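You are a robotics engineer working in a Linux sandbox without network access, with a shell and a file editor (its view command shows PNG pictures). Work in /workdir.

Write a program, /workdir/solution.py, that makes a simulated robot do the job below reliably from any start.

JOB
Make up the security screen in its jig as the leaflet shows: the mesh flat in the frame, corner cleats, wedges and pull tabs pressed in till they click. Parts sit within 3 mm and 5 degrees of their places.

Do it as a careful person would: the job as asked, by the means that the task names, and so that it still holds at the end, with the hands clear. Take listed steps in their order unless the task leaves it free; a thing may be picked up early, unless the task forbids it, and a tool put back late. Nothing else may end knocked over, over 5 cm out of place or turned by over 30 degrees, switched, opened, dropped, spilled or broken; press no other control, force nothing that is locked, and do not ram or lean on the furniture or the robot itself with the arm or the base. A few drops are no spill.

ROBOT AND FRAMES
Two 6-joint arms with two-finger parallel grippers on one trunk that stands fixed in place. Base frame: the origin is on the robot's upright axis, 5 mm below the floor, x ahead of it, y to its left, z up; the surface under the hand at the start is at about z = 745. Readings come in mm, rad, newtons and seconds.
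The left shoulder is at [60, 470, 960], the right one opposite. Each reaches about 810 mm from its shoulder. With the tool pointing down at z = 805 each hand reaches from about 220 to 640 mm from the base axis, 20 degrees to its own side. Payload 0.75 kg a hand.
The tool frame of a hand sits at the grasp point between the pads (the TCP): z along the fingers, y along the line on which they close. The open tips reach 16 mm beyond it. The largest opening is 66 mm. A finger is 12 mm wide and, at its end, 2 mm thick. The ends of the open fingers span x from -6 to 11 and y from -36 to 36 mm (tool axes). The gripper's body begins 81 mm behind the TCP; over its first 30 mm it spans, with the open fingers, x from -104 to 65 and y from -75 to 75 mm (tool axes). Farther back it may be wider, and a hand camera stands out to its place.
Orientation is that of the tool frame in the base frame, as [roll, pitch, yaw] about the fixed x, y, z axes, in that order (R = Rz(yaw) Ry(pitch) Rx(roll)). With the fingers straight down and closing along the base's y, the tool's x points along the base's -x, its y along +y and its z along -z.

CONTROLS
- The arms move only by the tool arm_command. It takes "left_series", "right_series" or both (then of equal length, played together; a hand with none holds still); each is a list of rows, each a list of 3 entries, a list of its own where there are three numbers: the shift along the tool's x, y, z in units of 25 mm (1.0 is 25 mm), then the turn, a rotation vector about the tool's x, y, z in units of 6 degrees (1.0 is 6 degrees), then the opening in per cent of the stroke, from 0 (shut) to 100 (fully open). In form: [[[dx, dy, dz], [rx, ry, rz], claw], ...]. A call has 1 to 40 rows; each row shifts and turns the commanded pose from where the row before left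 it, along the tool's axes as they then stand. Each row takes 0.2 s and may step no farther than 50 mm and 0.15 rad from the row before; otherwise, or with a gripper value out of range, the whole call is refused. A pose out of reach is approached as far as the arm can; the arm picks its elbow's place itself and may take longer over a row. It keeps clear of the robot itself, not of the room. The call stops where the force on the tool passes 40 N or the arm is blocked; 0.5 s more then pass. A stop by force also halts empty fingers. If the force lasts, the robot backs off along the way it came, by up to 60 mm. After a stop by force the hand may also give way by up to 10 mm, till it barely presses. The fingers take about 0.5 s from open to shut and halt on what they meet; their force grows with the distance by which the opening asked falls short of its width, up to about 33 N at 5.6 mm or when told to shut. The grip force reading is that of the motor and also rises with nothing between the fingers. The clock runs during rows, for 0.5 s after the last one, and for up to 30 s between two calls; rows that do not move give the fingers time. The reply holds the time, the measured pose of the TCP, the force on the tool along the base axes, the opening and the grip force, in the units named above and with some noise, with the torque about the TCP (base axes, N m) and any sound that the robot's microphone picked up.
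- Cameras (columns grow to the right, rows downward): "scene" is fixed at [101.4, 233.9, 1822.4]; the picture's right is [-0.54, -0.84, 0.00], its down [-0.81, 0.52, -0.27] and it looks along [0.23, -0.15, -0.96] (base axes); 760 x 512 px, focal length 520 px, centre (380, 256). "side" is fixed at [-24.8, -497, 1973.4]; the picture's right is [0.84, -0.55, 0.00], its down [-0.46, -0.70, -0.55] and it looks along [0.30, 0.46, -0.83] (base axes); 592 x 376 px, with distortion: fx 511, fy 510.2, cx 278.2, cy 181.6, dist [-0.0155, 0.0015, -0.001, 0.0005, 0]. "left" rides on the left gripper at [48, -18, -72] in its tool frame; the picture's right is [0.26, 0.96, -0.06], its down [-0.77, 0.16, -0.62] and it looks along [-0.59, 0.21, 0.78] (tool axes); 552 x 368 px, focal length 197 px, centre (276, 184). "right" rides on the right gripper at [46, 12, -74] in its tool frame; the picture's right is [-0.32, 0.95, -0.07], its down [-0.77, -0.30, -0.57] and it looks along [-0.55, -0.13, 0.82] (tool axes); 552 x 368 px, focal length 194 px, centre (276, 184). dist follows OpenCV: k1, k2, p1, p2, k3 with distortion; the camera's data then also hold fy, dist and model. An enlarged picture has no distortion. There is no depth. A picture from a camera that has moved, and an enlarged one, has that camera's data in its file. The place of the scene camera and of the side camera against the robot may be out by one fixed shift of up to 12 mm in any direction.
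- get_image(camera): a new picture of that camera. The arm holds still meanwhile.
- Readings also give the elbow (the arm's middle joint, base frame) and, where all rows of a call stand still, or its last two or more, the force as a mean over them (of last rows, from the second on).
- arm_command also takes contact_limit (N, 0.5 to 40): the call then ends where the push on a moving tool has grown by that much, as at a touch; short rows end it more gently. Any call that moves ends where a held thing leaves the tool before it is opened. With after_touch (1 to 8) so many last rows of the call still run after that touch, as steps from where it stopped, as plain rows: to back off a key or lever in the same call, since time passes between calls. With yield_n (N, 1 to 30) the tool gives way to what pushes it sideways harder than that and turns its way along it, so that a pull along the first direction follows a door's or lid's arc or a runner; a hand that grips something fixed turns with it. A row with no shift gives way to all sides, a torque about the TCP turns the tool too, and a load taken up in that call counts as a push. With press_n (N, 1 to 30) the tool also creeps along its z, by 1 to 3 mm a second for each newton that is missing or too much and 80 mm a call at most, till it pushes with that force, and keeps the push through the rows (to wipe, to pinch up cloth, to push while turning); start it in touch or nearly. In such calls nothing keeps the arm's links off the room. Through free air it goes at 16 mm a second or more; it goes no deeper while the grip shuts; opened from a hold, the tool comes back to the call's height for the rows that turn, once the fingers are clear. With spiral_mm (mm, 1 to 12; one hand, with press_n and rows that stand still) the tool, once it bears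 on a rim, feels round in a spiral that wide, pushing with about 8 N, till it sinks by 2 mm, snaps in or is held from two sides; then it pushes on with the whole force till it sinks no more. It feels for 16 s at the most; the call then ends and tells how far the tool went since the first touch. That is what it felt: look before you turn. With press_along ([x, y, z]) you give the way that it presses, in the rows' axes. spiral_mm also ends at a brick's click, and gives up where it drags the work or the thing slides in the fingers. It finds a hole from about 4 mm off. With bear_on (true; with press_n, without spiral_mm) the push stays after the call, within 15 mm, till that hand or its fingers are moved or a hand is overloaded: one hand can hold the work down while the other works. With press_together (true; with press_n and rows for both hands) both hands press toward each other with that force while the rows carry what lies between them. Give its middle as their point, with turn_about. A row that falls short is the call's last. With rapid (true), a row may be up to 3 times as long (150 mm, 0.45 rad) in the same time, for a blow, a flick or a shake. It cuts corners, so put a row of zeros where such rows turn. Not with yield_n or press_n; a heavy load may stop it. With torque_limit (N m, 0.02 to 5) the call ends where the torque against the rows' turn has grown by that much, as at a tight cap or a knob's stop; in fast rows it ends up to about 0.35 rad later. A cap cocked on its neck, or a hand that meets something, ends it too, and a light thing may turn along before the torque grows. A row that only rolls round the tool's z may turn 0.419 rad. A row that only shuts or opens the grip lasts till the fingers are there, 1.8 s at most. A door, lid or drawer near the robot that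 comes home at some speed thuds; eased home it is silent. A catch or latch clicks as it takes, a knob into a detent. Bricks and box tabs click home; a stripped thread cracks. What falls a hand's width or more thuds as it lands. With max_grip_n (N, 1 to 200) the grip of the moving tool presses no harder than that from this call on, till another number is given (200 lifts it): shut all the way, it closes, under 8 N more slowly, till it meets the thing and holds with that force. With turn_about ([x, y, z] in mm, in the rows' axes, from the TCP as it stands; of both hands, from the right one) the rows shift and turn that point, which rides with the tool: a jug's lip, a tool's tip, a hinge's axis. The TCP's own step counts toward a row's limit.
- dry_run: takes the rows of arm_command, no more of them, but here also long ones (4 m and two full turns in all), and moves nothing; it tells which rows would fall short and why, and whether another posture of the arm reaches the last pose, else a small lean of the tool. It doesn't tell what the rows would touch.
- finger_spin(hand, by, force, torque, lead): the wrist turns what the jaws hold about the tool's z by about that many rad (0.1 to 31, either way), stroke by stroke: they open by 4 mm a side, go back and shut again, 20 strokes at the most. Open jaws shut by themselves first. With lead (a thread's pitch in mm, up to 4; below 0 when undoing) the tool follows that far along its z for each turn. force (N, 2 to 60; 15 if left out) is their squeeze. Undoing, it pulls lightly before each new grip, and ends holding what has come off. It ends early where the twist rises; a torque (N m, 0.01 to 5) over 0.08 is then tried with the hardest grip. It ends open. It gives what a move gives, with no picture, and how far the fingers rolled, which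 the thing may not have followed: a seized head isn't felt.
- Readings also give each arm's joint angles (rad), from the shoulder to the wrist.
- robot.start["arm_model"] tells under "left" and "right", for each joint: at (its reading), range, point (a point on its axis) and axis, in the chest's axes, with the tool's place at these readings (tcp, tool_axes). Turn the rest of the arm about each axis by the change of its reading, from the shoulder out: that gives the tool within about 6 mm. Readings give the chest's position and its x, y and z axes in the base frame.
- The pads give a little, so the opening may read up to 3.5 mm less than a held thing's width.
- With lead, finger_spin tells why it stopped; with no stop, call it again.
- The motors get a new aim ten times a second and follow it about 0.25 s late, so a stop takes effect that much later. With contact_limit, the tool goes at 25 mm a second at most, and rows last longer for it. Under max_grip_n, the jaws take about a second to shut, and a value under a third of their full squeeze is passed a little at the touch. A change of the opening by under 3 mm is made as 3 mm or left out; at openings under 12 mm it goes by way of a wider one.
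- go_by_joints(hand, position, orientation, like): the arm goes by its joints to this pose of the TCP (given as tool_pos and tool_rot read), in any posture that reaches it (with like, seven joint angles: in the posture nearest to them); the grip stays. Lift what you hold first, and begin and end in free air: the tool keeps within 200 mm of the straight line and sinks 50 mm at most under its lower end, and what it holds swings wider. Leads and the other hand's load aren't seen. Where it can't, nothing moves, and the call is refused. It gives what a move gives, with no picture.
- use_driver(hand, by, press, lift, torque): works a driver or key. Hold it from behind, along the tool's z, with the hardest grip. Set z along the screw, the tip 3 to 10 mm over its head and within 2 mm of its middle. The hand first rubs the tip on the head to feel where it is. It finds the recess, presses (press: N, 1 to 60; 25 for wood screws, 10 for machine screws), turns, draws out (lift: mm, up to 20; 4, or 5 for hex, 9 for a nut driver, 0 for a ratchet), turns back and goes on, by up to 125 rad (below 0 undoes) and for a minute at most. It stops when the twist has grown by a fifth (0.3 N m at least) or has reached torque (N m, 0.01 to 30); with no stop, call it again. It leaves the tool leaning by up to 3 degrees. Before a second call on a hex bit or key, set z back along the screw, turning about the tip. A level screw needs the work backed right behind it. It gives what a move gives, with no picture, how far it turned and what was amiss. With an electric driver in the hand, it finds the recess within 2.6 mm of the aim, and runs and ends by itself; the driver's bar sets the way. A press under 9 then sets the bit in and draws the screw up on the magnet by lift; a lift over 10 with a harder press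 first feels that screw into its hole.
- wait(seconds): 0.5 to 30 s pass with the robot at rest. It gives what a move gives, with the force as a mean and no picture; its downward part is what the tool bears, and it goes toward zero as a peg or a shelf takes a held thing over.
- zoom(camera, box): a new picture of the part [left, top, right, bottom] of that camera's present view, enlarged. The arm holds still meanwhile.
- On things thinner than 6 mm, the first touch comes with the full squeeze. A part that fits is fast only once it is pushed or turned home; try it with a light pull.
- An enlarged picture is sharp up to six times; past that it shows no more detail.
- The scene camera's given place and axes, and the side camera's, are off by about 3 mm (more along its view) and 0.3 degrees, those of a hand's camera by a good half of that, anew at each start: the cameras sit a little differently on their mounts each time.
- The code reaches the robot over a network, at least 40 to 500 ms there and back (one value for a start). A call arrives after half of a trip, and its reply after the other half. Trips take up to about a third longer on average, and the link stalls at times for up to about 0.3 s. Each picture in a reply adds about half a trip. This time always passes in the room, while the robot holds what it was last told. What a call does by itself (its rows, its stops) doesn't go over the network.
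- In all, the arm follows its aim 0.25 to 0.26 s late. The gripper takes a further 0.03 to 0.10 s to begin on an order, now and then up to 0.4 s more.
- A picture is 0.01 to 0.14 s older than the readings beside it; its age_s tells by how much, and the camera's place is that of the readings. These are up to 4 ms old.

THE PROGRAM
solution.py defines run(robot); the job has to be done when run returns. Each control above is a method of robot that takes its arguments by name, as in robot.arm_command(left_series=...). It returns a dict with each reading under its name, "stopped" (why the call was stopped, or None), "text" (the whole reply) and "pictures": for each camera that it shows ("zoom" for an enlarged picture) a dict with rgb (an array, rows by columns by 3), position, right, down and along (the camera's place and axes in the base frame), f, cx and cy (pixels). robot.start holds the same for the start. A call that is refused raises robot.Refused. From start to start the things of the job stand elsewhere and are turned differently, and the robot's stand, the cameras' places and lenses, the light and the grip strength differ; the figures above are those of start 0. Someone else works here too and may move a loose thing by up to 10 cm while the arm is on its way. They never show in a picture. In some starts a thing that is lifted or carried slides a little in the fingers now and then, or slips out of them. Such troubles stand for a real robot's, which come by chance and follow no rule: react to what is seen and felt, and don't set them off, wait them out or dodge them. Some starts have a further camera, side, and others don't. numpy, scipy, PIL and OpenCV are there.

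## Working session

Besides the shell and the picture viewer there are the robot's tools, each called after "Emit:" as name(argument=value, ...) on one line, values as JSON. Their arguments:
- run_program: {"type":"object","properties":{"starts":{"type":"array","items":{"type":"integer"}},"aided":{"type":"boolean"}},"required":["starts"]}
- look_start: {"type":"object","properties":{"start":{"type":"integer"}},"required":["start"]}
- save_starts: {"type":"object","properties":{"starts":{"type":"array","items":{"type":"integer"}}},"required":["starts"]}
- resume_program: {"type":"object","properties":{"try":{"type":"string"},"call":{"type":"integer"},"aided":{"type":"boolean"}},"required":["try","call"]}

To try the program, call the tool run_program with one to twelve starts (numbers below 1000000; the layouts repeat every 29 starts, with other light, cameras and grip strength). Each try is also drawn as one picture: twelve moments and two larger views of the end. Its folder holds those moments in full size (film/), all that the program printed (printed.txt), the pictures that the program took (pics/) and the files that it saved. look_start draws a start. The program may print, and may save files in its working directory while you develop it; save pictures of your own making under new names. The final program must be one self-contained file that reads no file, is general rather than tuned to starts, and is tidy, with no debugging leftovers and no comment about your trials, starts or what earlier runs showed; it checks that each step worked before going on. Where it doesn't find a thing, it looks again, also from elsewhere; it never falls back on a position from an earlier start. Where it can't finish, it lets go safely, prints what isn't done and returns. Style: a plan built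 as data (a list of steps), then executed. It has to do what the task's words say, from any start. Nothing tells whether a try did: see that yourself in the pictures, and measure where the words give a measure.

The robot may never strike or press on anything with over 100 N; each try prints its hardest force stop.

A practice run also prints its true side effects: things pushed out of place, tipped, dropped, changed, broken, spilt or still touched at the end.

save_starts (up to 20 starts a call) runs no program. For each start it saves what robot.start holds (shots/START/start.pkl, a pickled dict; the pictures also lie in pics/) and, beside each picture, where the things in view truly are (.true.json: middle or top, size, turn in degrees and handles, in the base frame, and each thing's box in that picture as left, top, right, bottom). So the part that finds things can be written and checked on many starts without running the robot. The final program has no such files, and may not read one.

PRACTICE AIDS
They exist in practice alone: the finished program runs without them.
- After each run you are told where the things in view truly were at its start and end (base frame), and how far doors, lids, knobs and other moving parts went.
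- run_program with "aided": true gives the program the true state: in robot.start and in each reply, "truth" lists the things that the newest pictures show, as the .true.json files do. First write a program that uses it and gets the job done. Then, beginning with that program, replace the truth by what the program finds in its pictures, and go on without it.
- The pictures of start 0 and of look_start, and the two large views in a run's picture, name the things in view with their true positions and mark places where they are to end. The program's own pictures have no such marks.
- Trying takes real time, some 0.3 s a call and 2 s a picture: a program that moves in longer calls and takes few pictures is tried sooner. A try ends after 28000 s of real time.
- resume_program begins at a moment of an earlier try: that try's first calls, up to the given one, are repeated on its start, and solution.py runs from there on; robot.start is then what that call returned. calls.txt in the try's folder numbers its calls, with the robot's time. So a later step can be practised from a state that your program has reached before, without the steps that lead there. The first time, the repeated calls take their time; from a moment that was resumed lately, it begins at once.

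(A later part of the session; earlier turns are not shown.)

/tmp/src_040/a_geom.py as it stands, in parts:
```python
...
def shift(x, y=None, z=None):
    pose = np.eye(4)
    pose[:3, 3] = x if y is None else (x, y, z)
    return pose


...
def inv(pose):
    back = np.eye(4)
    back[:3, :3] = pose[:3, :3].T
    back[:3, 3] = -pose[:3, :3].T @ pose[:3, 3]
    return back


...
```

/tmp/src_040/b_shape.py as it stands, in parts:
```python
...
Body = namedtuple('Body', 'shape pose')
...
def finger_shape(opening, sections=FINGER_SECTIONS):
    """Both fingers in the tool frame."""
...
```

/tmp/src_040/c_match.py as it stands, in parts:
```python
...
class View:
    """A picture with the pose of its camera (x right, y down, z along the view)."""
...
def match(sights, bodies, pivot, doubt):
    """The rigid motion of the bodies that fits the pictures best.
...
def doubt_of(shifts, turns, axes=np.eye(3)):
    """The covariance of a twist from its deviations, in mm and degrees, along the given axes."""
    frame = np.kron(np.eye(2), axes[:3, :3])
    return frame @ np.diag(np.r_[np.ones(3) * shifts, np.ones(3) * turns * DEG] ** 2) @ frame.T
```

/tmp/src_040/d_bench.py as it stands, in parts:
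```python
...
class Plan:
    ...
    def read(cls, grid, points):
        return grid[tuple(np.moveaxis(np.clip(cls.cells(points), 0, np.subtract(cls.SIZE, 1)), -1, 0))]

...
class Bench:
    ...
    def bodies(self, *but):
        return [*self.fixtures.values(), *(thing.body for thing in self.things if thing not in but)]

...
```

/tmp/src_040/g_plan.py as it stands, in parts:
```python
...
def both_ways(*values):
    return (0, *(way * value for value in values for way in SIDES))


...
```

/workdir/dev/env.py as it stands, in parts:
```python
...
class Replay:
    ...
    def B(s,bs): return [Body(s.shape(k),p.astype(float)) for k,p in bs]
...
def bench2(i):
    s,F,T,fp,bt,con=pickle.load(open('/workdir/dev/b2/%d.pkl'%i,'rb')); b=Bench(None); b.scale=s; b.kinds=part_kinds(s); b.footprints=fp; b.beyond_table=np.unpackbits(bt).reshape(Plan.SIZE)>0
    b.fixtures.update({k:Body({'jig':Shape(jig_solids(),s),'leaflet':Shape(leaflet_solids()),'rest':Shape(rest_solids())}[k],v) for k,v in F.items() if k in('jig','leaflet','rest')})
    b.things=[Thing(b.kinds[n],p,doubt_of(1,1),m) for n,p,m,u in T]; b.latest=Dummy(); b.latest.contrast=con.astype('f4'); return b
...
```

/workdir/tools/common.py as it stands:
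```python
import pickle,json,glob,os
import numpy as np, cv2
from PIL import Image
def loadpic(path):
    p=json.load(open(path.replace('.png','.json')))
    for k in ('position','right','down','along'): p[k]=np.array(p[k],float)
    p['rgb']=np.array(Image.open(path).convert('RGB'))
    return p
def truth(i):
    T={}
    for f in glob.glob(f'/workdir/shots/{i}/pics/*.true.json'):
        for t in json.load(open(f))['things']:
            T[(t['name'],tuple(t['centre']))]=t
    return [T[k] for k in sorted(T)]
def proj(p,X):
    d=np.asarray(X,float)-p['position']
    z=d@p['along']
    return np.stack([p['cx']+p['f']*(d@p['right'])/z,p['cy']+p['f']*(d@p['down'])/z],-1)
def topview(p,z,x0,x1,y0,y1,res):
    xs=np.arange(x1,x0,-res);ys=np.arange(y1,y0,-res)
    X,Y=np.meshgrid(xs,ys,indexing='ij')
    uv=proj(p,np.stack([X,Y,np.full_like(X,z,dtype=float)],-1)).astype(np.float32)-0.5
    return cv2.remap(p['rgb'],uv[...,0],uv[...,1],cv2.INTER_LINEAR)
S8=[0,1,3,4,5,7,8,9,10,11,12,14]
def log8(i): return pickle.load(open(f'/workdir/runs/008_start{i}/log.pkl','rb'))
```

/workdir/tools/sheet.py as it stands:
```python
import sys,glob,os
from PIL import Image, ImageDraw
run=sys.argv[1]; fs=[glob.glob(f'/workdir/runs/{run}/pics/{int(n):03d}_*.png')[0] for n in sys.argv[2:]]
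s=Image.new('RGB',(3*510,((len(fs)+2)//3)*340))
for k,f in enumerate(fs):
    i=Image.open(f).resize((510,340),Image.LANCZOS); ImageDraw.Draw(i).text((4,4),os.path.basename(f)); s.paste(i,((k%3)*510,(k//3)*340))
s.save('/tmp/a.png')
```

```bash
cd /workdir && cat src/c_match.py
```

```text
# ---------------------------------------------------------------- matching models to pictures

Edges = namedtuple('Edges', 'points normals contrast weight blur')
Match = namedtuple('Match', 'motion information score share count')


class View:
    """A picture with the pose of its camera (x right, y down, z along the view)."""

    def __init__(self, picture, pose=None):
        self.rgb = np.asarray(picture['rgb'], np.float32)
        self.focal = picture['f']
        self.centre = np.array([picture['cx'], picture['cy']]) - 0.5
        self.size = np.array(self.rgb.shape[1::-1])
        self.told = shift(np.array(picture['position'], float))
        u, _, v = np.linalg.svd(np.array([picture[axis] for axis in ('right', 'down', 'along')], float).T)
        self.told[:3, :3] = u @ v
        self.pose = self.told if pose is None else pose
        self.smooth = cv2.GaussianBlur(self.rgb, (0, 0), 0.6)
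        self.glaring = False  # In glare, a dark part may look lighter than what it lies on.

    def project(self, points):
        """Pixels and depths of the points."""
        local = (np.asarray(points, float) - self.pose[:3, 3]) @ self.pose[:3, :3]
        return self.centre + self.focal * local[..., :2] / np.maximum(local[..., 2:], 1e-3), local[..., 2]

    def rays(self, pixels):
        """Directions through the pixels, each of unit depth."""
        flat = (np.asarray(pixels, float) - self.centre) / self.focal
        return flat @ self.pose[:3, :2].T + self.pose[:3, 2]

    def shows(self, pixels, margin=4):
        return ((pixels > margin) & (pixels < self.size - 1 - margin)).all(-1)

    def woven(self, point):
        """A copy in which wire mesh near the point shows as a plain dark sheet, and its shadow doesn't."""
        patch = np.ones([int(0.575 * WIRE_PITCH * self.focal / max(self.project(point)[1], 40)) * 2 + 3] * 2)
        tone = np.log(self.smooth.mean(2) + 20)
        weave = (cv2.morphologyEx(tone, cv2.MORPH_CLOSE, patch) - cv2.morphologyEx(tone, cv2.MORPH_OPEN, patch)) ** 2
        mesh = weave / (weave + (0.04 + 2 * np.sqrt(np.percentile(weave, 25))) ** 2)
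        view = copy.copy(self)
        view.smooth = np.float32(np.dstack([130 - 80 * mesh] * 3))
        return view


def sample(image, pixels):
    pixels = pixels.astype(np.float32)
    return cv2.remap(image, pixels[..., 0], pixels[..., 1], cv2.INTER_LINEAR, borderMode=cv2.BORDER_REPLICATE)


def first_hits(view, pixels, bodies, floor):
    """Depth, point, normal and colour of what the models show at the pixels; the table is the backdrop."""
    eye, rays = view.pose[:3, 3], view.rays(pixels)
    depth = (floor - eye[2]) / np.minimum(rays[:, 2], -1e-3)
    normals, colours = np.tile(Z, (len(rays), 1)), np.tile(np.array(GREY, float), (len(rays), 1))
    nearest = np.full(len(rays), np.inf)
    for shape, pose in bodies:
        hit, length, normal, colour = shape.cast(apply(inv(pose), eye), rays @ pose[:3, :3])
        nearer = length < nearest[hit]
        hit = hit[nearer]
        nearest[hit], normals[hit], colours[hit] = length[nearer], normal[nearer] @ pose[:3, :3].T, colour[nearer]
    return nearest, eye + rays * np.where(np.isfinite(nearest), nearest, depth)[:, None], normals, colours


def heights_under(points, bodies, floor):
    """The height of the topmost of the bodies at the place of each point."""
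    eye = np.r_[np.mean(points, 0)[:2], 1e5]
    heights = np.full(len(points), float(floor))
    rays = np.c_[points[:, :2], heights] - eye
    for shape, pose in bodies:
        hit, length = shape.cast(apply(inv(pose), eye), rays @ pose[:3, :3])[:2]
        heights[hit] = np.maximum(heights[hit], eye[2] + length * rays[hit, 2])
    return heights


def drawings(view, pixels, bodies, floor):
    """The log colours of the models, lit from above.  Dark parts mirror that light more or less where they are level."""
    _, spots, normals, colours = first_hits(view, pixels, bodies, floor)
    light = np.maximum(normals[:, 2], 0) * (heights_under(spots, bodies, floor) < spots[:, 2] + 1)
    dark, rounded = colours.max(1) < 100, (colours == DARK).all(1)
    shiny = dark & (light > 0.97)
    for shape, pose in bodies:
        shiny[rounded] &= np.abs(shape.distance(apply(inv(pose), spots[rounded] - 1.5 * Z)) + 0.5) > 0.51
    colours *= (0.4 + np.where(dark, 0.3, 0.6) * light ** 2)[:, None]
    return np.log([colours + sheen * shiny[:, None] + 20 for sheen in (5, 30, 60, 90, 130, 180)])


def likeness(view, body, others, floor, cast):
    """How much of the difference between the picture and a drawing of the others goes when the body is drawn in.

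    cast is the log colour in which the camera sees the grey table.  On the glossy bars, brightness counts for less.
    """
    def features(tones):
        weights = np.eye(3) - (0.26 if (body.shape.colours[0] == GREEN).all() else 0.17)
        return ((tones - tones.mean((1, 2), keepdims=True)) @ weights).reshape(len(tones), -1)

    def misfit(bodies):
        drawn = features(drawings(view, pixels, bodies, floor))
        return np.min([cdist(gain * drawn, seen, 'sqeuclidean') / (seen ** 2).sum(1) for gain in (0.55, 0.75, 1.0)])

    corners, depth = view.project(apply(body.pose, body.shape.corners))
    millimetre = view.focal / max(depth.mean(), 40)
    rim = np.clip(corners[:, None] + 5 * millimetre * np.array(QUARTERS), -1e4, 1e4)
    area = cv2.fillConvexPoly(np.zeros(view.rgb.shape[:2], np.uint8), cv2.convexHull(np.int32(rim).reshape(-1, 2)), 1)
    pixels = np.random.default_rng(0).permutation(np.argwhere(area)[:, ::-1])[:2000]
    if len(pixels) < 100:
        return 0.0
    shifts = 0.4 * millimetre * (np.argwhere(np.ones((13, 13))) - 6)
    seen = features(sample(np.log(view.smooth + 20), pixels + shifts[:, None]) - cast)
    return 1 - misfit([body, *others]) / misfit(others)


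def visible_edges(view, bodies, others, most=700):
    """Points on those edges of the bodies that should show in the view, with the contrast to expect."""
    eye, found = view.pose[:3, 3], []
    for shape, pose in bodies:
        points, tangents = apply(pose, shape.points), shape.tangents @ pose[:3, :3].T
        pixels, depth = view.project(points)
        run = view.project(points + Shape.SPACING * tangents)[0] - pixels
        rank = shape.rank / np.maximum(np.linalg.norm(run, axis=1), 1e-6)
        use = view.shows(pixels) & (depth > 20) & (rank < 0.3)
        found.append((points[use], tangents[use], pixels[use], depth[use], unit(run[use]), rank[use],
                      shape.first[use] @ pose[:3, :3].T, shape.second[use] @ pose[:3, :3].T, shape.rounding[use]))
    found = [np.concatenate(column) for column in zip(*found)]
    facing = np.array([((eye - found[0]) * normals).sum(1) > 0 for normals in found[6:8]])
    use = np.flatnonzero(facing.any(0))
    use = use[np.argsort(found[5][use])[:3 * most]]
    points, tangents, pixels, depth, run, _, first, second, rounding = (column[use] for column in found)
    outline = ~facing.all(0)[use]
    across = run[:, ::-1] * (-1, 1)

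    beside = np.vstack([pixels - 1.1 * across, pixels + 1.1 * across])
    hits = first_hits(view, beside, [*bodies, *others], points[:, 2].min(initial=eye[2]) - 1)
    depths, spots, normals, colours = (np.array(np.split(column, 2)) for column in hits)
    own = np.abs(((points - spots) * normals).sum(2)) < 0.1
    tones = np.log(colours * (0.65 + 0.35 * normals[..., 2:]) + 20)
    step = np.log((colours[1] + 20) / (colours[0] + 20))
    lighter = step.mean(1, keepdims=True)
    by_hue = (np.abs(lighter) < 0.2) & (np.ptp(step, axis=1, keepdims=True) > 0.35)
    contrast = np.where(by_hue, 1.5 * (step - lighter), tones[1] - tones[0])
    strength = np.linalg.norm(contrast, axis=1)
    seen = (own | (depths > depth)).all(0) & ((strength > 0.02) | ~own.all(0) | (normals[0] != normals[1]).any(1))

    skin = unit(np.cross(points - eye, tangents))
    skin = np.where(outline[:, None], skin * np.sign((skin * (first + second)).sum(1))[:, None], unit(first + second))
    points = points + rounding[:, None] * (skin - first - second)
    blur = np.hypot(1, np.where(outline, 0.1, 0.6) * rounding * view.focal / depth)
    sure = (strength > 0.45) & (colours[0] != colours[1]).any(1)
    use = np.flatnonzero(seen)[:most]
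    return Edges(points[use], across[use], (unit(contrast) * sure[:, None])[use] * (not view.glaring),
                 np.where(sure, 1.0, np.clip(strength, 0.25, 0.6))[use], blur[use])


def edge_rates(view, edges, pivot):
    """How far each edge point moves across its edge, in pixels, for each component of a twist."""
    pixels, depth = view.project(edges.points)
    slope = np.c_[edges.normals * view.focal, -(edges.normals * (pixels - view.centre)).sum(1)] / depth[:, None]
    slope = slope @ view.pose[:3, :3].T
    return np.c_[slope, np.cross(edges.points - pivot, slope)]


def edge_evidence(steps, contrast, half):
    """How much the steps of log colour look like the expected edges, from 0 to 1."""
    size = np.where(contrast.any(-1), np.maximum((steps * contrast).sum(-1), 0) / 2, np.linalg.norm(steps, axis=-1))
    return size ** 2 / (size ** 2 + half ** 2)


def edge_peaks(view, edges, reach, count):
    """The likeliest picture edges across each model edge: their offsets in pixels and their evidence."""
    offsets = np.arange(-reach - 2, reach + 2.01, 0.5)
    lines = view.project(edges.points)[0][:, None] + offsets[:, None] * edges.normals[:, None]
    along = edges.normals[:, None, ::-1] * (-1, 1)
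    profile = sum(sample(view.smooth, lines + k * along) for k in (-2.4, -1.2, 0, 1.2, 2.4)) / 5
    slope = np.linalg.norm(profile[:, 4:-2] - profile[:, 2:-4], axis=2)
    before, here, after = slope[:, :-2], slope[:, 1:-1], slope[:, 2:]
    tones = np.log(profile + 20)
    evidence = edge_evidence(tones[:, 7:-1] - tones[:, 1:-7], edges.contrast[:, None], 0.12)
    evidence *= (here >= before) & (here > after)
    places = offsets[4:-4] + np.clip(0.25 * (before - after) / np.minimum(before - 2 * here + after, -1e-6), -1, 1)
    best = np.argsort(-evidence, axis=1)[:, :count]
    return np.take_along_axis(places, best, 1), np.take_along_axis(evidence, best, 1)


def draws(covariance, count):
    """Twists spread by the covariance; the first is zero."""
    values, axes = np.linalg.eigh(covariance)
    noise = np.random.default_rng(count).standard_normal((count, 6))
    noise[0] = 0
    return noise * np.sqrt(np.maximum(values, 0)) @ axes.T


def distinct(twists, scores, rates, spacing, count):
    """The best twists that move the edges differently from each other."""
    metric, kept = rates.T @ rates / len(rates), []
    twists = twists[np.argsort(-scores)]
    while len(twists) and len(kept) < count:
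        kept.append(twists[0])
        gaps = twists - twists[0]
        twists = twists[((gaps @ metric) * gaps).sum(1) > spacing ** 2]
    return kept


def rough_twists(view, edges, pivot, doubt, count):
    """Searches widely, on a blurred picture, for twists that lay the model's edges near edges."""
    rates = edge_rates(view, edges, pivot)
    edges = Edges(*(column[:220] for column in edges))
    tones = np.log(view.smooth + 20)
    stiffness = np.linalg.inv(doubt)

    def scores(twists, blur):
        image = cv2.GaussianBlur(tones, (0, 0), blur)
        turns = Rotation.from_rotvec(twists[:, 3:]).as_matrix()
        pixels = view.project((edges.points - pivot) @ turns.transpose(0, 2, 1) + (pivot + twists[:, None, :3]))[0]
        steps = sample(image, pixels + 1.5 * blur * edges.normals) - sample(image, pixels - 1.5 * blur * edges.normals)
        fit = edge_evidence(steps, edges.contrast.astype(np.float32), 0.25) @ edges.weight / edges.weight.sum()
        return fit - 0.004 * ((twists @ stiffness) * twists).sum(1)

    twists = 1.2 * draws(doubt, 2500)
    for blur, keep in ((4.0, 24), (2.5, 16)):
        best = distinct(twists, scores(twists, blur), rates, 1.5 * blur, keep)
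        local = np.linalg.inv(stiffness + rates.T @ rates / len(rates) / (0.6 * blur) ** 2)
        twists = (np.array(best)[:, None] + draws(local, 60)).reshape(-1, 6)
    return distinct(twists, scores(twists, 2.0), rates, 6.0, count)


def settle(rates, peaks, edges, stiffness, pull, twists, windows):
    """Moves each twist to where the model's edges lie on peaks; gives the best, its fit and information."""
    places, evidence = (column.astype(np.float32) for column in peaks)
    products = (rates[:, :, None] * rates[:, None]).reshape(-1, 36)
    for window in windows:
        width = (window * edges.blur).astype(np.float32)
        moved = (twists @ rates.T).astype(np.float32)
        bond = evidence / (1 + ((places - moved[..., None]) / width[:, None]) ** 2) ** 2
        choice = bond.argmax(2)
        aims = places[np.arange(len(places)), choice]
        bond = np.take_along_axis(bond, choice[..., None], 2)[..., 0] * edges.weight
        weights = bond / width ** 2
        information = (weights @ products).reshape(-1, 6, 6)
        twists = np.linalg.solve(information + stiffness, ((weights * aims) @ rates + stiffness @ pull)[..., None])[..., 0]
    best = np.argmax(bond.sum(1) - 0.7 * (((twists - pull) @ stiffness) * (twists - pull)).sum(1))
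    return twists[best], bond[best].sum(), information[best]


def match(sights, bodies, pivot, doubt):
    """The rigid motion of the bodies that fits the pictures best.

    sights are pairs of a view and the other bodies in it; doubt is the covariance of a twist about the pivot.
    """
    stiffness = np.linalg.inv(doubt)
    nothing = Match(np.eye(4), np.zeros((6, 6)), -np.inf, 0.0, 0.0)

    def refined(motion, reach, starts, windows):
        moved = [Body(shape, motion @ pose) for shape, pose in bodies]
        about = apply(motion, pivot)
        traced = [(view, visible_edges(view, moved, others)) for view, others in sights]
        traced = [(view, edges) for view, edges in traced if len(edges.points) > 5]
        if not traced:
            return nothing
        rates = np.vstack([edge_rates(view, edges, about) for view, edges in traced])
        peaks = [np.vstack(column) for column in zip(*(edge_peaks(*pair, reach, 2 + reach // 4) for pair in traced))]
        edges = Edges(*(np.concatenate(column) for column in zip(*(edges for _, edges in traced))))
        local = np.linalg.inv(stiffness + rates.T @ rates / len(rates) / (reach / 5) ** 2)
        pull = -twist_between(np.eye(4), motion, pivot)
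        twist, fit, information = settle(rates, peaks, edges, stiffness, pull, draws(local, starts), windows)
        total = edges.weight.sum()
        score = fit - 0.3 * total - 0.7 * (twist - pull) @ stiffness @ (twist - pull)
        return Match(twisted(motion, twist, about), information, score, fit / total, fit)

    view, others = sights[0]
    edges = visible_edges(view, bodies, others)
    if len(edges.points) <= 5:
        return nothing
    rates = edge_rates(view, edges, pivot)
    spread = np.sqrt(((rates @ doubt) * rates).sum(1).mean())
    twists = rough_twists(view, edges, pivot, doubt, 3) if spread > 4 else [np.zeros(6)]
    trials = [refined(twisted(np.eye(4), twist, pivot), 12, 40, (4, 3, 2.5, 2, 1.5, 1.5)) for twist in twists]
    trials = [refined(trial.motion, 6, 8, (2.5, 2, 1.5, 1.5)) for trial in sorted(trials, key=lambda t: -t.score)[:2]]
    return refined(max(trials, key=lambda trial: trial.score).motion, 4, 1, (1.5, 1.3, 1.3, 1.3))


def best_guess(sights, shape, pivot, guesses):
    """Matches each guess of (pose, doubt, head start); gives the pose that fits best and the share of its edges."""
    trials = [(match(sights, [Body(shape, pose)], pivot, doubt), pose, start) for pose, doubt, start in guesses]
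    found, pose, _ = max(trials, key=lambda trial: trial[0].score + trial[2])
    return found.motion @ pose, found.share


def match_weave(view, body):
    """The pose of a level wire mesh near the body's, and the share of it in which the period of its wires shows."""
    (shape, pose), fine, size = body, 6, 2560
    pitch, marks = WIRE_PITCH * shape.high[0] / MESH_LONG, np.arange(-65, 65, 1 / fine)
    grid, wave = np.dstack(np.meshgrid(pitch * marks, pitch * marks, 1.0, indexing='ij')), np.exp(2j * np.pi * marks)
    halves, crossings = shape.high[:2] / pitch, marks[::fine]

    def grain():
        tones = np.log(sample(view.rgb, view.project(apply(pose, grid))[0]) + 20)
        return tones - cv2.GaussianBlur(tones, (0, 0), 4)

    def ripple(axis, middles=marks, breadth=3.3):
        """From 0 to 1, how clearly the wires that run along the axis show: along it, in strips with these middles."""
        strips = np.exp(-0.5 * ((marks - np.c_[middles]) / breadth) ** 2) / (2.5 * breadth * fine)
        energy = (np.abs(np.tensordot(grain(), strips * wave, (1 - axis, 1))) ** 2).sum(1)
        return energy / (energy + 0.022 ** 2)

    clear_of_frame = np.outer(*np.clip((np.c_[halves] - 3 - np.abs(marks)) / 3, 0, 1))
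    layers = (np.pad(np.float32(layer * clear_of_frame), (0, size - len(marks))) for layer in np.moveaxis(grain(), 2, 0))
    power = np.fft.fftshift(sum((cv2.dft(layer, flags=cv2.DFT_COMPLEX_OUTPUT) ** 2).sum(2) for layer in layers))
    yaws = np.linspace(-45, 135, 9000, endpoint=False) * DEG
    rings = size / fine * np.linspace(0.97, 1.02, 25)[:, None, None] * np.c_[np.sin(yaws), np.cos(yaws)]
    ring = sample(power, size / 2 + rings).max(0).reshape(2, -1).sum(0)
    pose = pose @ turn(yaws[gaussian_filter1d(ring, 8).argmax()] * Z)
    # The middle of the mesh is at a crossing of two wires; the ends of the wires tell at which.
    pose = pose @ shift(*(np.angle(-ripple(axis).sum(1) @ wave) * pitch / (2 * np.pi) for axis in (0, 1)), 0)
    woven, window = np.minimum(ripple(0), ripple(1).T), [2 * round(fine * half) + 1 for half in halves]
    shares = np.array([cv2.blur(woven, window[::-way])[::fine, ::fine] for way in SIDES])
    crosswise, *crossing = np.unravel_index(shares.argmax(), shares.shape)
    pose, near = pose @ shift(*(pitch * crossings[crossing]), 0) @ turn(crosswise * np.pi / 2 * Z), np.arange(-2, 3)
    ends = [(np.abs(marks - np.c_[near]) < halves[axis]) @ ripple(axis, [0], 0.4 * halves[1 - axis]) for axis in (0, 1)]
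    return pose @ shift(*(pitch * near[sums.argmax()] for sums in ends), 0), shares.max()


def doubt_of(shifts, turns, axes=np.eye(3)):
    """The covariance of a twist from its deviations, in mm and degrees, along the given axes."""
    frame = np.kron(np.eye(2), axes[:3, :3])
    return frame @ np.diag(np.r_[np.ones(3) * shifts, np.ones(3) * turns * DEG] ** 2) @ frame.T
```

```bash
cd /workdir && sed -n '/^class Thing/,$p' src/d_bench.py; sed -n '/^class Calibration/,/^class Arm/p' src/f_arm.py; cat /tmp/s0.txt /tmp/s1.txt
```

```text
class Thing:
    """A loose thing, with the covariance of its pose about its middle and how well its model fitted the picture."""

    def __init__(self, kind, pose, doubt, merit=SURE):
        self.kind, self.pose, self.doubt, self.merit = kind, pose, doubt, merit
        self.clicked = self.seated = self.unclear = self.handled = False

    @property
    def body(self):
        return Body(self.kind.shape, self.pose)

    @property
    def middle(self):
        return apply(self.pose, self.kind.shape.middle)


def corners_of(body):
    return apply(body.pose, body.shape.corners)


def lying(shape, face, x, y, yaw, floor):
    """The pose of a shape that lies on the given face, with its middle above (x, y)."""
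    pose = turn(yaw * Z) @ face @ shift(-shape.middle)
    return shift(x, y, floor - apply(pose, shape.corners)[:, 2].min()) @ pose


class Plan:
    """A picture as seen from straight above, for finding outlines."""
    STEP, CORNER, SIZE = 2.5, np.array([100.0, -800.0]), (340, 640)
    PLACES = np.moveaxis(np.indices(SIZE), 0, -1) * STEP + CORNER

    def __init__(self, view, beyond_table):
        self.view, self.height = view, TABLE_HEIGHT + 10
        pixels = view.project(np.dstack([self.PLACES, np.full(self.SIZE, self.height)]))[0]
        tones = cv2.GaussianBlur(np.log(sample(view.rgb, pixels) + 20), (0, 0), 0.9)
        reach = np.min([np.linalg.norm(self.PLACES - point[:2], axis=2) for point in SHOULDERS.values()], 0)
        self.shown = view.shows(pixels) & ~beyond_table
        self.free = self.shown & (reach < 780) & (np.abs(self.PLACES - (600, 30)) < (405, 660)).all(2)
        self.contrast = cv2.morphologyEx(tones, cv2.MORPH_GRADIENT, np.ones((3, 3))).max(2)
        self.even = self.free & (self.contrast < 0.12)
        self.cast = np.median(tones[self.even], axis=0) if self.even.any() else np.zeros(3, np.float32)
        self.tones, self.ground = tones - self.cast, np.full(self.SIZE, -0.08, np.float32)
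        self.change, self.changed = np.zeros(self.SIZE, np.float32), np.zeros(self.SIZE, bool)
        self.murky = np.zeros(self.SIZE, bool)  # Where dark parts show only as a change.

    @classmethod
    def cells(cls, points):
        return np.round((points[..., :2] - cls.CORNER) / cls.STEP).astype(np.int32)

    @classmethod
    def area(cls, points):
        """The cells within the hull of the points."""
        mask = np.zeros(cls.SIZE, np.uint8)
        return cv2.fillConvexPoly(mask, cv2.convexHull(cls.cells(points)[:, ::-1]), 1).astype(bool)

    @classmethod
    def read(cls, grid, points):
        return grid[tuple(np.moveaxis(np.clip(cls.cells(points), 0, np.subtract(cls.SIZE, 1)), -1, 0))]

    def lifted(self, place, height):
        """Where a thing that shows at this place of the plan really is, if it is that high."""
        eye = self.view.pose[:3, 3]
        return eye[:2] + (place - eye[:2]) * (eye[2] - height) / (eye[2] - self.height)

    def beyond_table(self):
        """The cells too far outside the hull of the even patches that have the table's colour for a part to jut over."""
        count, labels = cv2.connectedComponents(cv2.erode(np.uint8(self.even), np.ones((7, 7))))
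        grey = [k for k in range(1, count) if np.ptp(np.median(self.tones[labels == k], axis=0)) < 0.18]
        table = self.area(self.PLACES[np.isin(labels, grey)])
        return cv2.distanceTransform(np.uint8(~table), cv2.DIST_L2, 5) * self.STEP > 13 + OVERHANG

    def compare(self, earlier):
        """Marks the cells around which things look otherwise than in an earlier plan."""
        change = self.tones - earlier.tones
        change -= np.median(change[self.free], axis=0)
        self.change = np.abs(change - cv2.blur(np.clip(change, -0.05, 0.05), (61, 61))).mean(2)
        self.changed = cv2.blur(np.float32(self.change > 0.08), (11, 11)) > 0.1

    def cover(self, body, but=False):
        """Rules out what the body hides."""
        eye, corners = self.view.pose[:3, 3], corners_of(body)
        stretch = (eye[2] - self.height) / np.maximum(eye[2] - corners[:, 2:], 20)
        self.free &= ~self.area(eye + (corners - eye) * stretch) | but

    def note(self, thing):
        """Takes in a known thing.  Wedges lie on the board, and a dropped part may lie on the mesh or the frame."""
        if thing.kind.name == 'board':
            self.ground[self.area(corners_of(thing.body))] = -0.4
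        elif thing.merit >= SURE or thing.seated:
            self.cover(thing.body, self.changed & (thing.seated or thing.kind.name == 'mesh'))

    def outlines(self, corners, tint, count, yaws, where=True, rims=False):
        """The best (score, place, yaw) at which a line through the corners shows, with the tint to its left.

        With rims, the tint may also be in the line alone.
        """
        slope = np.array(np.gradient(np.maximum(self.tones @ np.float32(tint), self.ground)))
        slope = np.where(self.murky & (tint == DIM), np.gradient(np.maximum(self.change, 0.05)), slope)
        slope *= self.shown / np.sqrt((slope ** 2).sum(0) + 0.02 ** 2)
        radius = np.linalg.norm(corners, axis=1).max()
        rim = int(radius / self.STEP) + 3
        slope = np.pad(slope, ((0, 0), (rim, rim), (rim, rim)))
        best, angles = np.zeros(self.SIZE, np.float32), np.zeros(self.SIZE)
        for yaw in np.arange(*yaws, 3.5 / radius):
            turned, sides = np.asarray(corners) @ turn(yaw * Z)[:2, :2].T, []
            for a, b in zip(turned, turned[1:]):
                inward = np.float32(unit(b - a)[::-1] * (-1, 1))
                field = inward[0] * slope[0] + inward[1] * slope[1]
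                if rims:
                    field = np.maximum(field, -0.8 * np.roll(field, -np.round(1.6 * inward).astype(int), (0, 1)))
                points = np.linspace(a, b, 4 + int(np.linalg.norm(b - a) / 22))[1:-1] - inward
                cells = np.round(points / self.STEP).astype(int) + rim
                sides.append(sum(field[i:i + self.SIZE[0], j:j + self.SIZE[1]] for i, j in cells) / len(cells))
            score = 0.6 * sum(sides) / len(sides) + 0.4 * np.minimum.reduce(sides)
            angles[score > best] = yaw
            best = np.maximum(best, score)
        best, found = (best + 0.2 * self.changed) * self.free * where, []
        for _ in range(count):
            cell = np.unravel_index(best.argmax(), self.SIZE)
            found.append((best[cell], self.PLACES[cell], angles[cell]))
            best[np.linalg.norm(self.PLACES - self.PLACES[cell], axis=2) < 15] = 0
        return found


def overlap(*things):
    """The share of the smaller of two things' footprints that lies within the other."""
    first, second = (Plan.area(corners_of(thing.body)) for thing in things)
    return (first & second).sum() / max(min(first.sum(), second.sum()), 1)


class Bench:
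    """The jig and the things around it, as the scene camera shows them."""

    def __init__(self, robot):
        self.robot = robot
        self.things, self.lost, self.vain_searches = [], [], Counter()
        self.fixtures = {f'trunk {k}': Body(Shape([solid]), np.eye(4)) for k, solid in enumerate(trunk_solids())}
        self.overview = self.latest = self.earlier = self.scale = self.kinds = self.footprints = None
        self.beyond_table = np.zeros(Plan.SIZE, bool)

    @property
    def jig(self):
        return self.fixtures['jig'].pose

    def bodies(self, *but):
        return [*self.fixtures.values(), *(thing.body for thing in self.things if thing not in but)]

    def of_kind(self, name):
        return [thing for thing in self.things if thing.kind.name == name]

    def loose(self, name):
        return [thing for thing in self.of_kind(name) if not thing.seated]

    def on_jig(self, point):
        return (np.abs(apply(inv(self.jig), point)) < self.fixtures['jig'].shape.high)[:2].all()

    def from_edge(self, point):
        """How far the point is from the edge of the table."""
        return Plan.STEP * Plan.read(cv2.distanceTransform(np.uint8(~self.beyond_table), cv2.DIST_L2, 5), point) - OVERHANG

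    def in_board(self, kind, pose):
        """Whether this is the pose of a wedge that stands in a groove of the board."""
        places = [inv(board.pose) @ pose for board in self.of_kind('board') if 'wedge' in kind.name]
        return any(place[2, 2] > 0.97 and abs(wrap(4 * heading(place))) < 4 * 8 * DEG
                   and np.abs(place[:2, 3]).max() < 86 * self.scale for place in places)

    def lose(self, thing):
        self.things.remove(thing)
        self.lost.append(thing)

    def start_over(self, wanted):
        """After a vain search, forgets the doubtful parts: one of them may have been taken for the wanted one."""
        self.vain_searches[wanted] += 1
        self.things = [thing for thing in self.things if thing.seated or thing.merit >= CERTAIN or thing.kind.name in UNDRAWN]

    def times_lost(self, thing):
        return sum(other.kind is thing.kind and np.linalg.norm(other.middle - thing.middle) < 10 for other in self.lost)

    def prepared(self, view, kind, point):
        return view.woven(point) if kind.name == 'mesh' else view

    def look(self):
        self.overview = View(self.robot.get_image(camera='scene')['pictures']['scene'])
        return Plan(self.overview, self.beyond_table)

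    def close_up(self, point, radius):
        view = self.overview
        pixel, depth = view.project(point)
        half = view.size * np.clip(view.focal * (radius + 15) / depth / view.size[1], 1 / 12, 1 / 2)
        pixel = np.clip(pixel, half, view.size - half)
        box = np.clip(np.r_[pixel - half, pixel + half], 0, np.tile(view.size, 2))
        return View(self.robot.zoom(camera='scene', box=box.tolist())['pictures']['zoom'])

    def find_jig(self):
        """Finds the jig, whose apparent size gives the size of all parts, and the leaflet behind it."""
        plan, trials = self.look(), []
        for scale in (0.94, 0.98, 1.02, 1.06):
            trials.append((*plan.outlines(trapezium(280, 220) * scale, YELLOWISH, 1, (0, np.pi))[0], scale))
        _, place, yaw, scale = max(trials, key=lambda trial: trial[0])
        pose = shift(*place, TABLE_HEIGHT + PLATE * scale) @ turn((yaw - np.pi) * Z)
        view = self.close_up(pose[:3, 3], 185)
        eye = view.pose[:3, 3]
        for size in (5.0, 1.0):
            ray = np.r_[unit(pose[:3, 3] - eye), 0, 0, 0] * 5 * size
            doubt = doubt_of(size, (0.02, 0.02, 0.3 * size)) + np.outer(ray, ray)
            found = match([(view, [])], [Body(Shape(jig_solids(), scale), pose)], pose[:3, 3], doubt)
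            pose = found.motion @ pose
            ratio = (eye[2] - TABLE_HEIGHT) / (eye[2] - pose[2, 3] + PLATE * scale)
            pose[:3, 3], scale = eye + ratio * (pose[:3, 3] - eye), scale * ratio
        if found.share < 0.35:
            raise Trouble('the jig is not to be seen')
        self.scale, self.kinds, self.beyond_table = scale, part_kinds(scale), plan.beyond_table()
        self.fixtures['jig'] = Body(Shape(jig_solids(), scale), pose)

        behind = (plan.PLACES - pose[:2, 3]) @ pose[:2, :2]
        where = (np.abs(behind[..., 0]) < 250) & (behind[..., 1] > 110) & (behind[..., 1] < 330)
        lower_edge = [(x, 0) for x in (-215, -100, 0, 100, 215)]
        score, place, yaw = plan.outlines(lower_edge, LIGHT, 1, (-120 * DEG, -60 * DEG), where)[0]
        if score > 0.2:
            self.fixtures['leaflet'] = Body(Shape(leaflet_solids()), shift(*place, TABLE_HEIGHT) @ turn(yaw * Z))

    def floor_under(self, points, *but):
        bodies = [body for body in self.bodies(*but) if body is not self.fixtures.get('leaflet')]
        return heights_under(points, bodies, TABLE_HEIGHT)

    def free_places(self, thing, face):
        """Poses in which the thing could lie firmly on the table or on the work, and how awkward they are."""
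        shape, jig = thing.kind.shape, self.fixtures['jig']
        worktop, work, heights = Plan.area(self.footprints), Plan.area(corners_of(jig)), np.full(Plan.SIZE, TABLE_HEIGHT)
        heights[work] = self.floor_under(Plan.PLACES[work], thing)
        for body in self.bodies(thing, *(other for other in self.things if other.seated)):
            if body is not jig:
                heights[Plan.area(corners_of(body))] = np.inf
        explained = cv2.dilate(np.uint8(work | Plan.area(corners_of(thing.body))), np.ones((13, 13)))
        strange = cv2.dilate(np.uint8(self.latest.contrast > 0.2) * (1 - explained), np.ones((7, 7)))
        points = shape.points[np.argsort(shape.rank)[:60]]
        spread = apply(lying(shape, face, 0, 0, 0, 0), points)[:, :2]
        ends = np.c_[spread > 0.4 * spread.max(0), spread < 0.4 * spread.min(0)]
        found = []
        for level in (0, PLATE, PLATE + STOP_HEIGHT, PLATE + BAR_HEIGHT):
            floor = TABLE_HEIGHT + level * self.scale
            room = cv2.distanceTransform(np.uint8(heights < floor + 1), cv2.DIST_L2, 3) * Plan.STEP * worktop
            middles = Plan.PLACES[::6, ::6][((room > 10) & (work | (level == 0)))[::6, ::6]]
            poses = np.array([lying(shape, face, 0, 0, yaw * DEG, floor) for yaw in range(0, 360, 10)])
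            poses = (np.array([shift(x, y, 0) for x, y in middles]).reshape(-1, 1, 4, 4) @ poses).reshape(-1, 4, 4)
            outline = points @ poses[:, :2, :3].transpose(0, 2, 1) + poses[:, None, :2, 3]
            least, borne = Plan.read(room, outline).min(1), Plan.read(heights, outline) > floor - 1
            hidden = (level > 0) * (0.5 + 9 * thing.unclear) + 3 * (level > PLATE + STOP_HEIGHT and thing.kind.tint == DIM)
            costs = (np.linalg.norm(poses[:, :2, 3] - self.jig[:2, 3], axis=1) / 1500 + hidden
                     + 2 * np.maximum(1 - least / 40, 0) ** 2 + 0.8 * (1 - borne.mean(1))
                     + 6 * Plan.read(strange, outline).any(1))
            firm = (least > 8) & (borne @ ends).all(1)
            found.append((poses[firm], costs[firm]))
        return (np.concatenate(column) for column in zip(*found))

    def support(self, kind, face, place, yaw):
        """The height of what a thing at this place would lie on, and whether it would lie level."""
        shape = kind.shape
        if kind.name == 'board':
            return TABLE_HEIGHT, True
        if kind.name == 'mesh':
            return TABLE_HEIGHT + REST_HEIGHT, True
        pose = lying(shape, face, *place, yaw, TABLE_HEIGHT)
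        if self.in_board(kind, pose):
            return TABLE_HEIGHT + BOARD_FLOOR * self.scale, True
        low, floor, high = np.percentile(self.floor_under(apply(pose, shape.points[shape.rank < 0.1])), (20, 75, 92))
        return floor, high - low < 1

    def examine(self, plan, kind, place, yaw, faces):
        """Takes a closer look at an outline; gives the thing in the pose that fits best."""
        shape, trials, sight, view = kind.shape, [], None, None
        for face in faces:
            floor, level = self.support(kind, face, place, yaw)
            lean = 1.0 if level else 4.0
            x, y = plan.lifted(place, floor + 0.7 * np.ptp(apply(face, shape.corners)[:, 2]))
            if not view:
                sight = self.close_up([x, y, floor], shape.radius) if plan.view is self.overview else plan.view
                view = self.prepared(sight, kind, [x, y, floor])
                view.glaring = kind.tint == GREENISH and plan.read(cv2.blur(plan.tones, (7, 7)), place).mean() > -0.3
            ways = 4 if shape.radius < 45 or kind.name == 'board' else 2
            for way in range(ways // 2 if kind.symmetric and abs(face[2, 2]) > 0.99 else ways):
                pose = lying(shape, face, x, y, yaw + way * 2 * np.pi / ways, floor)
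                axes = turn(heading(pose) * Z)
                roll = 4.0 if kind.name == 'tab' else 0.5 * lean ** 2
                slack = 9.0 if kind.name in UNDRAWN else 4.0
                doubt = doubt_of((slack, slack, 0.2 * lean ** 2), (roll, 0.1 * lean ** 2, 220 / shape.radius), axes)
                found = match([(view, self.bodies())], [Body(shape, pose)], apply(pose, shape.middle), doubt)
                doubt = doubt_of((1.5 * lean, 1.5 * lean, lean), (2 * roll + 2, lean, 50 / shape.radius), axes)
                thing = Thing(kind, found.motion @ pose, doubt)
                like = UNDRAWN.get(kind.name) or likeness(sight, thing.body, self.bodies(), TABLE_HEIGHT, plan.cast)
                thing.merit = min(like + found.share, 5 * like) * ~Plan.read(self.beyond_table, thing.middle)
                thing.unclear = kind.tint == DIM and (not level or self.on_jig(thing.middle))
                trials.append((like + found.share / 2 + 0.02 * (face is kind.faces[0]), thing))
            if level and floor > TABLE_HEIGHT + 1 and trials[0][1].merit > SURE:
                break
        return max(trials, key=lambda trial: trial[0])[1]

    def missing(self, kind):
        return len(self.of_kind(kind.name)) < kind.count

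    def candidates(self, plan, kind, where):
        """Adds the missing things of this kind that the plan shows beyond doubt; gives the doubtful ones."""
        for thing in self.things:
            plan.note(thing)
        doubtful, yaws = [], (0, np.pi * (2 - kind.symmetric))
        for score, place, yaw in plan.outlines(kind.outline, kind.tint, 12, yaws, where, kind.name not in UNDRAWN):
            if score > 0.4 and self.missing(kind) and plan.read(plan.free, place):
                thing = self.examine(plan, kind, place, yaw, kind.faces)
                if thing.merit < LIKELY and score > 0.7 and kind.rare_faces:
                    thing = self.examine(plan, kind, place, yaw, kind.faces + kind.rare_faces)
                telling = np.clip(score - 0.78, 0, 0.17) * (thing.unclear and plan.read(plan.murky, place))
                thing.merit += min(score, 1) - 0.8 + 5 * telling - 0.1 * self.times_lost(thing)
                if thing.merit >= (SURE if kind.name in UNDRAWN else CERTAIN):
                    self.things.append(thing)
                    plan.note(thing)
                elif thing.merit > LIKELY - 0.1 * self.vain_searches[kind.name]:
                    doubtful.append(thing)
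        return doubtful

    def fill_in(self, doubtful):
        """Takes the best of the doubtful things for those that are missing, unless another part lies there."""
        for thing in sorted(doubtful, key=lambda thing: -thing.merit - thing.kind.shape.radius / 200):
            rivals = [other for other in self.things if not (other.seated or {thing.kind.name, other.kind.name} & {*UNDRAWN})]
            if self.missing(thing.kind) and all(overlap(thing, other) < 0.4 for other in rivals):
                self.things.append(thing)

    def find(self, plan, wanted, elsewhere=False):
        """Looks for the wanted kind all over the plan, and for other missing things in the given cells."""
        doubtful = [thing for thing in self.loose(wanted) if thing.merit < SURE]
        self.things = [thing for thing in self.things if thing not in doubtful]
        for kind in self.kinds.values():
            where = kind.name == wanted or elsewhere
            found = self.candidates(plan, kind, where) if self.missing(kind) and np.any(where) else []
            if kind.name in UNDRAWN:
                self.fill_in(found)
            else:
                doubtful += found
        self.fill_in(doubtful)

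    def mesh_on_frame(self, margin=0.0):
        """The pose of the mesh against the frame, taken to lie half sunk into its recess; None if it isn't there."""
        shape, pose = self.kinds['mesh'].shape, self.jig @ shift((BAR_LEDGE + BAR_HEIGHT) / 2 * self.scale * Z)
        view = self.close_up(pose[:3, 3], shape.radius + margin)
        pose, share = match_weave(view, Body(shape, pose))
        frame = [thing.body for thing in self.things if thing.seated]
        if share < 0.33 or not frame:
            return None
        sights = [(view, [Body(shape, pose), self.fixtures['jig']])]
        return inv(match(sights, frame, self.jig[:3, 3], doubt_of((1.5, 1.5, 0.01), (0.01, 0.01, 0.5))).motion) @ pose

    def survey(self, wanted, anew):
        """Looks for the wanted kind, and for other things where something has changed since the last look anew.

        Things on the jig are left as they are known, as the hands have seen them better.
        """
        def holds_good(thing):
            moved = plan.changed[Plan.area(corners_of(thing.body))].mean() > 0.1
            return self.on_jig(thing.middle) or not moved and (thing.merit >= SURE or thing.kind.name != wanted)

        plan, work = self.look(), Plan.area(corners_of(self.fixtures['jig']))
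        plan.compare(self.latest or plan)
        self.things, self.latest = list(filter(holds_good, self.things)), plan
        plan.compare(self.earlier or plan)
        plan.murky = work & (not anew)
        boards = set(self.of_kind('board'))
        if 'leaflet' in self.fixtures:
            plan.cover(self.fixtures['leaflet'])
        if wanted == 'mesh' and not self.of_kind('mesh'):
            pose = self.mesh_on_frame()
            self.things += [Thing(self.kinds['mesh'], pose, doubt_of(2, 1))] * (pose is not None)
        self.find(plan, wanted, not self.earlier or plan.changed)
        for board in set(self.of_kind('board')) - boards:
            self.things.remove(board)
            self.things.append(self.examine(plan, board.kind, board.middle[:2], heading(board.pose), rolled(0)))
        if anew or not self.earlier:
            self.earlier = plan
        for mesh in self.of_kind('mesh'):
            under = shift(*mesh.middle[:2], TABLE_HEIGHT) @ turn(heading(mesh.pose) * Z)
            self.fixtures.setdefault('rest', Body(Shape(rest_solids()), under))
        if self.footprints is None:
            self.footprints = np.vstack([corners_of(self.fixtures['jig']), *(corners_of(t.body) for t in self.things)])
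```

```bash
cd /workdir && ls runs/042_start387/pics/*.png | sed 's|.*/||; s|.png||' | sort -n | awk -F_ '$1>=100 && $1<=260 && $2!="zoom"' | tr '\n' ' '; python3 tools/sheet.py 042_start387 148 150 >/dev/null
```

```text
100_right 102_right 107_right 109_right 116_right 124_right 131_right 135_right 139_right 142_right 145_scene 148_left 150_left 156_left 158_left 170_left 174_left 178_left 183_left 186_left 188_left 191_left 198_left 201_left 206_right 224_right 227_right 243_right 247_right 
```

View /tmp/a.png

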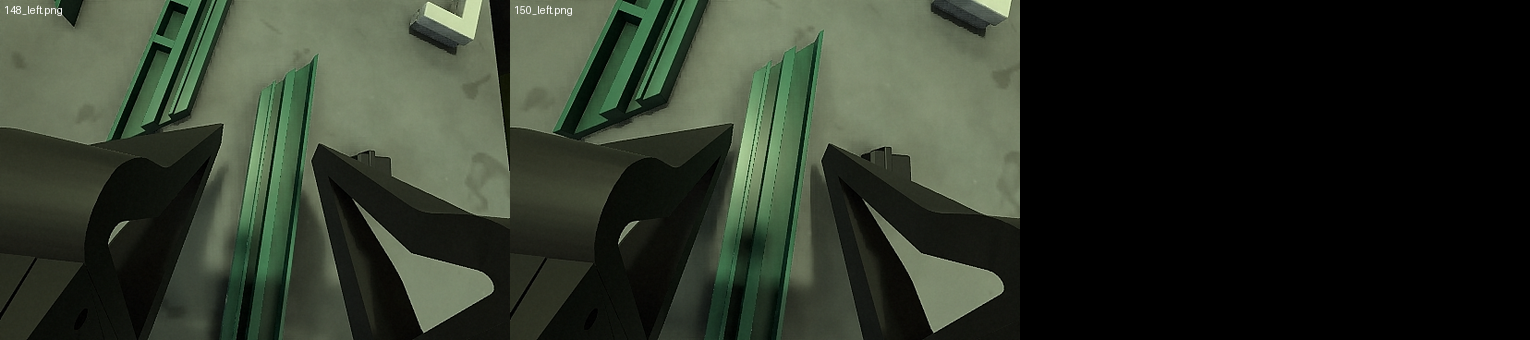

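```bash
cd /workdir && grep -n "class Calibration" src/*.py; sed -n '/^class Calibration/,/^class [A-BD-Z]/p' src/*.py | head -80; grep -n "def both_ways" -A4 src/*.py; grep -n "handled" src/*.py; cat /tmp/s0.txt /tmp/s1.txt; ps aux | grep mk_slid | head -3
```

```text
src/e_kin.py:46:class Calibration:
class Calibration:
    """Where the tool and its camera truly are for given joint readings; it learns from each picture."""
    OFFSETS, SAG, BASE, SCALE, CAMERA = slice(0, 6), slice(6, 10), slice(10, 16), 16, slice(17, 23)
    DOUBTS = np.r_[0.012, 0.012, 0.012, 0.04, 0.04, 0.05, 0.005, 0.005, 0.012, 0.005,
                   [8.0] * 3, [0.005] * 3, 0.006, [1.6] * 3, [0.003] * 3]
    ANCHOR = np.array([480.0, 0.0, 760.0])

    def __init__(self, side, mount):
        self.side, self.mount = side, mount
        self.values, self.covariance = np.zeros_like(self.DOUBTS), np.diag(self.DOUBTS ** 2)
        self.last_place = self.ANCHOR

    def errors(self, joints, values):
        """True joint angles less their readings."""
        _, shoulder, elbow, roll, pitch, _ = np.moveaxis(joints, -1, 0)
        fore = np.sin(shoulder + elbow)
        loads = (np.sin(shoulder + CRANK), fore, -fore * np.sin(roll) * np.sin(pitch),
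                 fore * np.cos(roll) * np.cos(pitch) + np.cos(shoulder + elbow) * np.sin(pitch))
        errors = np.zeros_like(joints) + values[self.OFFSETS]
        errors[..., 1:5] += np.stack(loads, -1) * values[self.SAG]
        return errors

    def base(self, values):
        return twisted(np.eye(4), values[self.BASE], self.ANCHOR)

    def in_world(self, pose, values):
        return self.base(values) @ shift((pose[:3, 3] - self.ANCHOR) * values[self.SCALE]) @ pose

    def tool(self, joints):
        return self.in_world(chain(self.side, joints + self.errors(joints, self.values))[0], self.values)

    def camera_in_tool(self, values):
        return twisted(self.mount, values[self.CAMERA])

    def camera(self, joints, values):
        tool = chain(self.side, joints + self.errors(joints, values))[0]
        return self.in_world(tool @ self.camera_in_tool(values), values)

    def joints(self, poses):
        """The readings at which the tool truly has these poses."""
        poses = inv(self.base(self.values)) @ poses
        poses[..., :3, 3] = self.ANCHOR + (poses[..., :3, 3] - self.ANCHOR) / (1 + self.values[self.SCALE])
        true = joints_of(self.side, poses)
        return true - self.errors(true - self.values[self.OFFSETS], self.values)

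    def rates(self, camera, pivot):
        """The twist of a camera pose, given as a function of the values, for a change of each value."""
        pose, steps = camera(self.values), np.diag(self.DOUBTS * 0.01)
        return np.array([twist_between(pose, camera(self.values + step), pivot) / step.sum() for step in steps]).T

    def wander(self, place):
        """The scene camera's map is not quite true to scale, so it holds less well far from the last look."""
        self.covariance[self.BASE, self.BASE] += doubt_of(0.003 * np.linalg.norm(place - self.last_place), 0)
        self.last_place = place

    def learn(self, view, camera, pivot, landmarks, others, play=doubt_of(0.25, 0.08), least=0.45):
        """Corrects the values and the view's pose by where the landmarks show, given the play that they have.

        The match that is returned holds the motion that remains for the landmarks; it is None if they don't show.
        """
        rates = self.rates(camera, pivot)
        doubt = 2 * rates @ self.covariance @ rates.T + play + doubt_of(0.7, 0.25)
        before = view.pose = camera(self.values)
        found = match([(view, others)], landmarks, pivot, doubt)
        if found.share < least or found.count < 15:
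            return None
        seen = -twist_between(np.eye(4), found.motion, pivot)
        damping = np.linalg.inv(np.eye(6) + 0.2 * found.information @ play) * 0.2
        pull = damping @ (found.information + np.linalg.inv(doubt)) @ seen
        self.covariance = np.linalg.inv(np.linalg.inv(self.covariance) + rates.T @ damping @ found.information @ rates)
        self.values = self.values + self.covariance @ rates.T @ pull
        view.pose = camera(self.values)
        return found._replace(motion=view.pose @ inv(before) @ found.motion)


# ---------------------------------------------------------------- moving an arm

def stride(first, second):
    """The length of a step between two tool poses; a turn counts like the arc of a 330 mm lever."""
    twist = twist_between(first, second)
src/g_plan.py:23:def both_ways(*values):
src/g_plan.py-24-    return (0, *(way * value for value in values for way in SIDES))
src/g_plan.py-25-
src/g_plan.py-26-
src/g_plan.py-27-def pinches(spots, width, depth, rolls=(0,), yaw=0.0, leans=both_ways(10, 20, 28, 35, 41, 46, 50), room=11.0,
src/d_bench.py:41:        self.clicked = self.seated = self.unclear = self.handled = False
src/f_arm.py:202:        thing.merit, thing.unclear, thing.handled = max(thing.merit, SURE), False, True
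src/g_plan.py:317:        worthwhile = not moves or kind.name == 'tab' and not thing.handled
agent     5319  0.0  0.0   4320  2684 ?        S    07:14   0:00 grep mk_slid
```

```bash
cd /workdir && cat > dev/t_slid.py <<'EOF'
exec(open('/workdir/dev/env.py').read())
D=pickle.load(open('/tmp/slid%s.pkl'%sys.argv[1],'rb')); rng=np.random.default_rng(1); B={}; out=[]
def gains(sights,t):
    doubt=doubt_of((6,.3,.3),.3,t.pose); R=[]
    for a in both_ways(25,45,65,85):
        p=t.pose@shift(a*X); m=match(sights,[Body(t.kind.shape,p)],t.middle,doubt); R.append((m.score,(inv(t.pose)@m.motion@p)[0,3],m.share))
    R=np.array(R); far=[k for k in range(1,len(R)) if abs(R[k,1]-R[0,1])>10]; k=max(far,key=lambda k:R[k,0]); return R[k,0]-R[0,0],R[k,1],R[0,2],R[0,1]
for r,f,name,i,pose,w,fp,share in D:
    if share<.35: continue
    k=int(r.split('start')[1])%29
    if k not in B: B[k]=bench2(k)
    b=B[k]; t=b.things[i]; v=View(loadpic(f),pose); sights=[(v,[Body(finger_shape(w),fp),*b.bodies(t)])]
    t0=time.time(); g=gains(sights,t); dt=time.time()-t0
    a=rng.uniform(20,95)*rng.choice([-1,1]); u=copy.copy(t); u.pose=t.pose@shift(a*X); h=gains(sights,u)
    out.append((r,f,name,share,g,a,h,dt)); pickle.dump(out,open('/tmp/tslid%s.pkl'%sys.argv[1],'wb'))
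EOF
sleep 45; cat /tmp/s0.txt /tmp/s1.txt
```

```text
128 [0.4  0.51 0.64 0.83]
127 [0.38 0.51 0.6  0.79]
```

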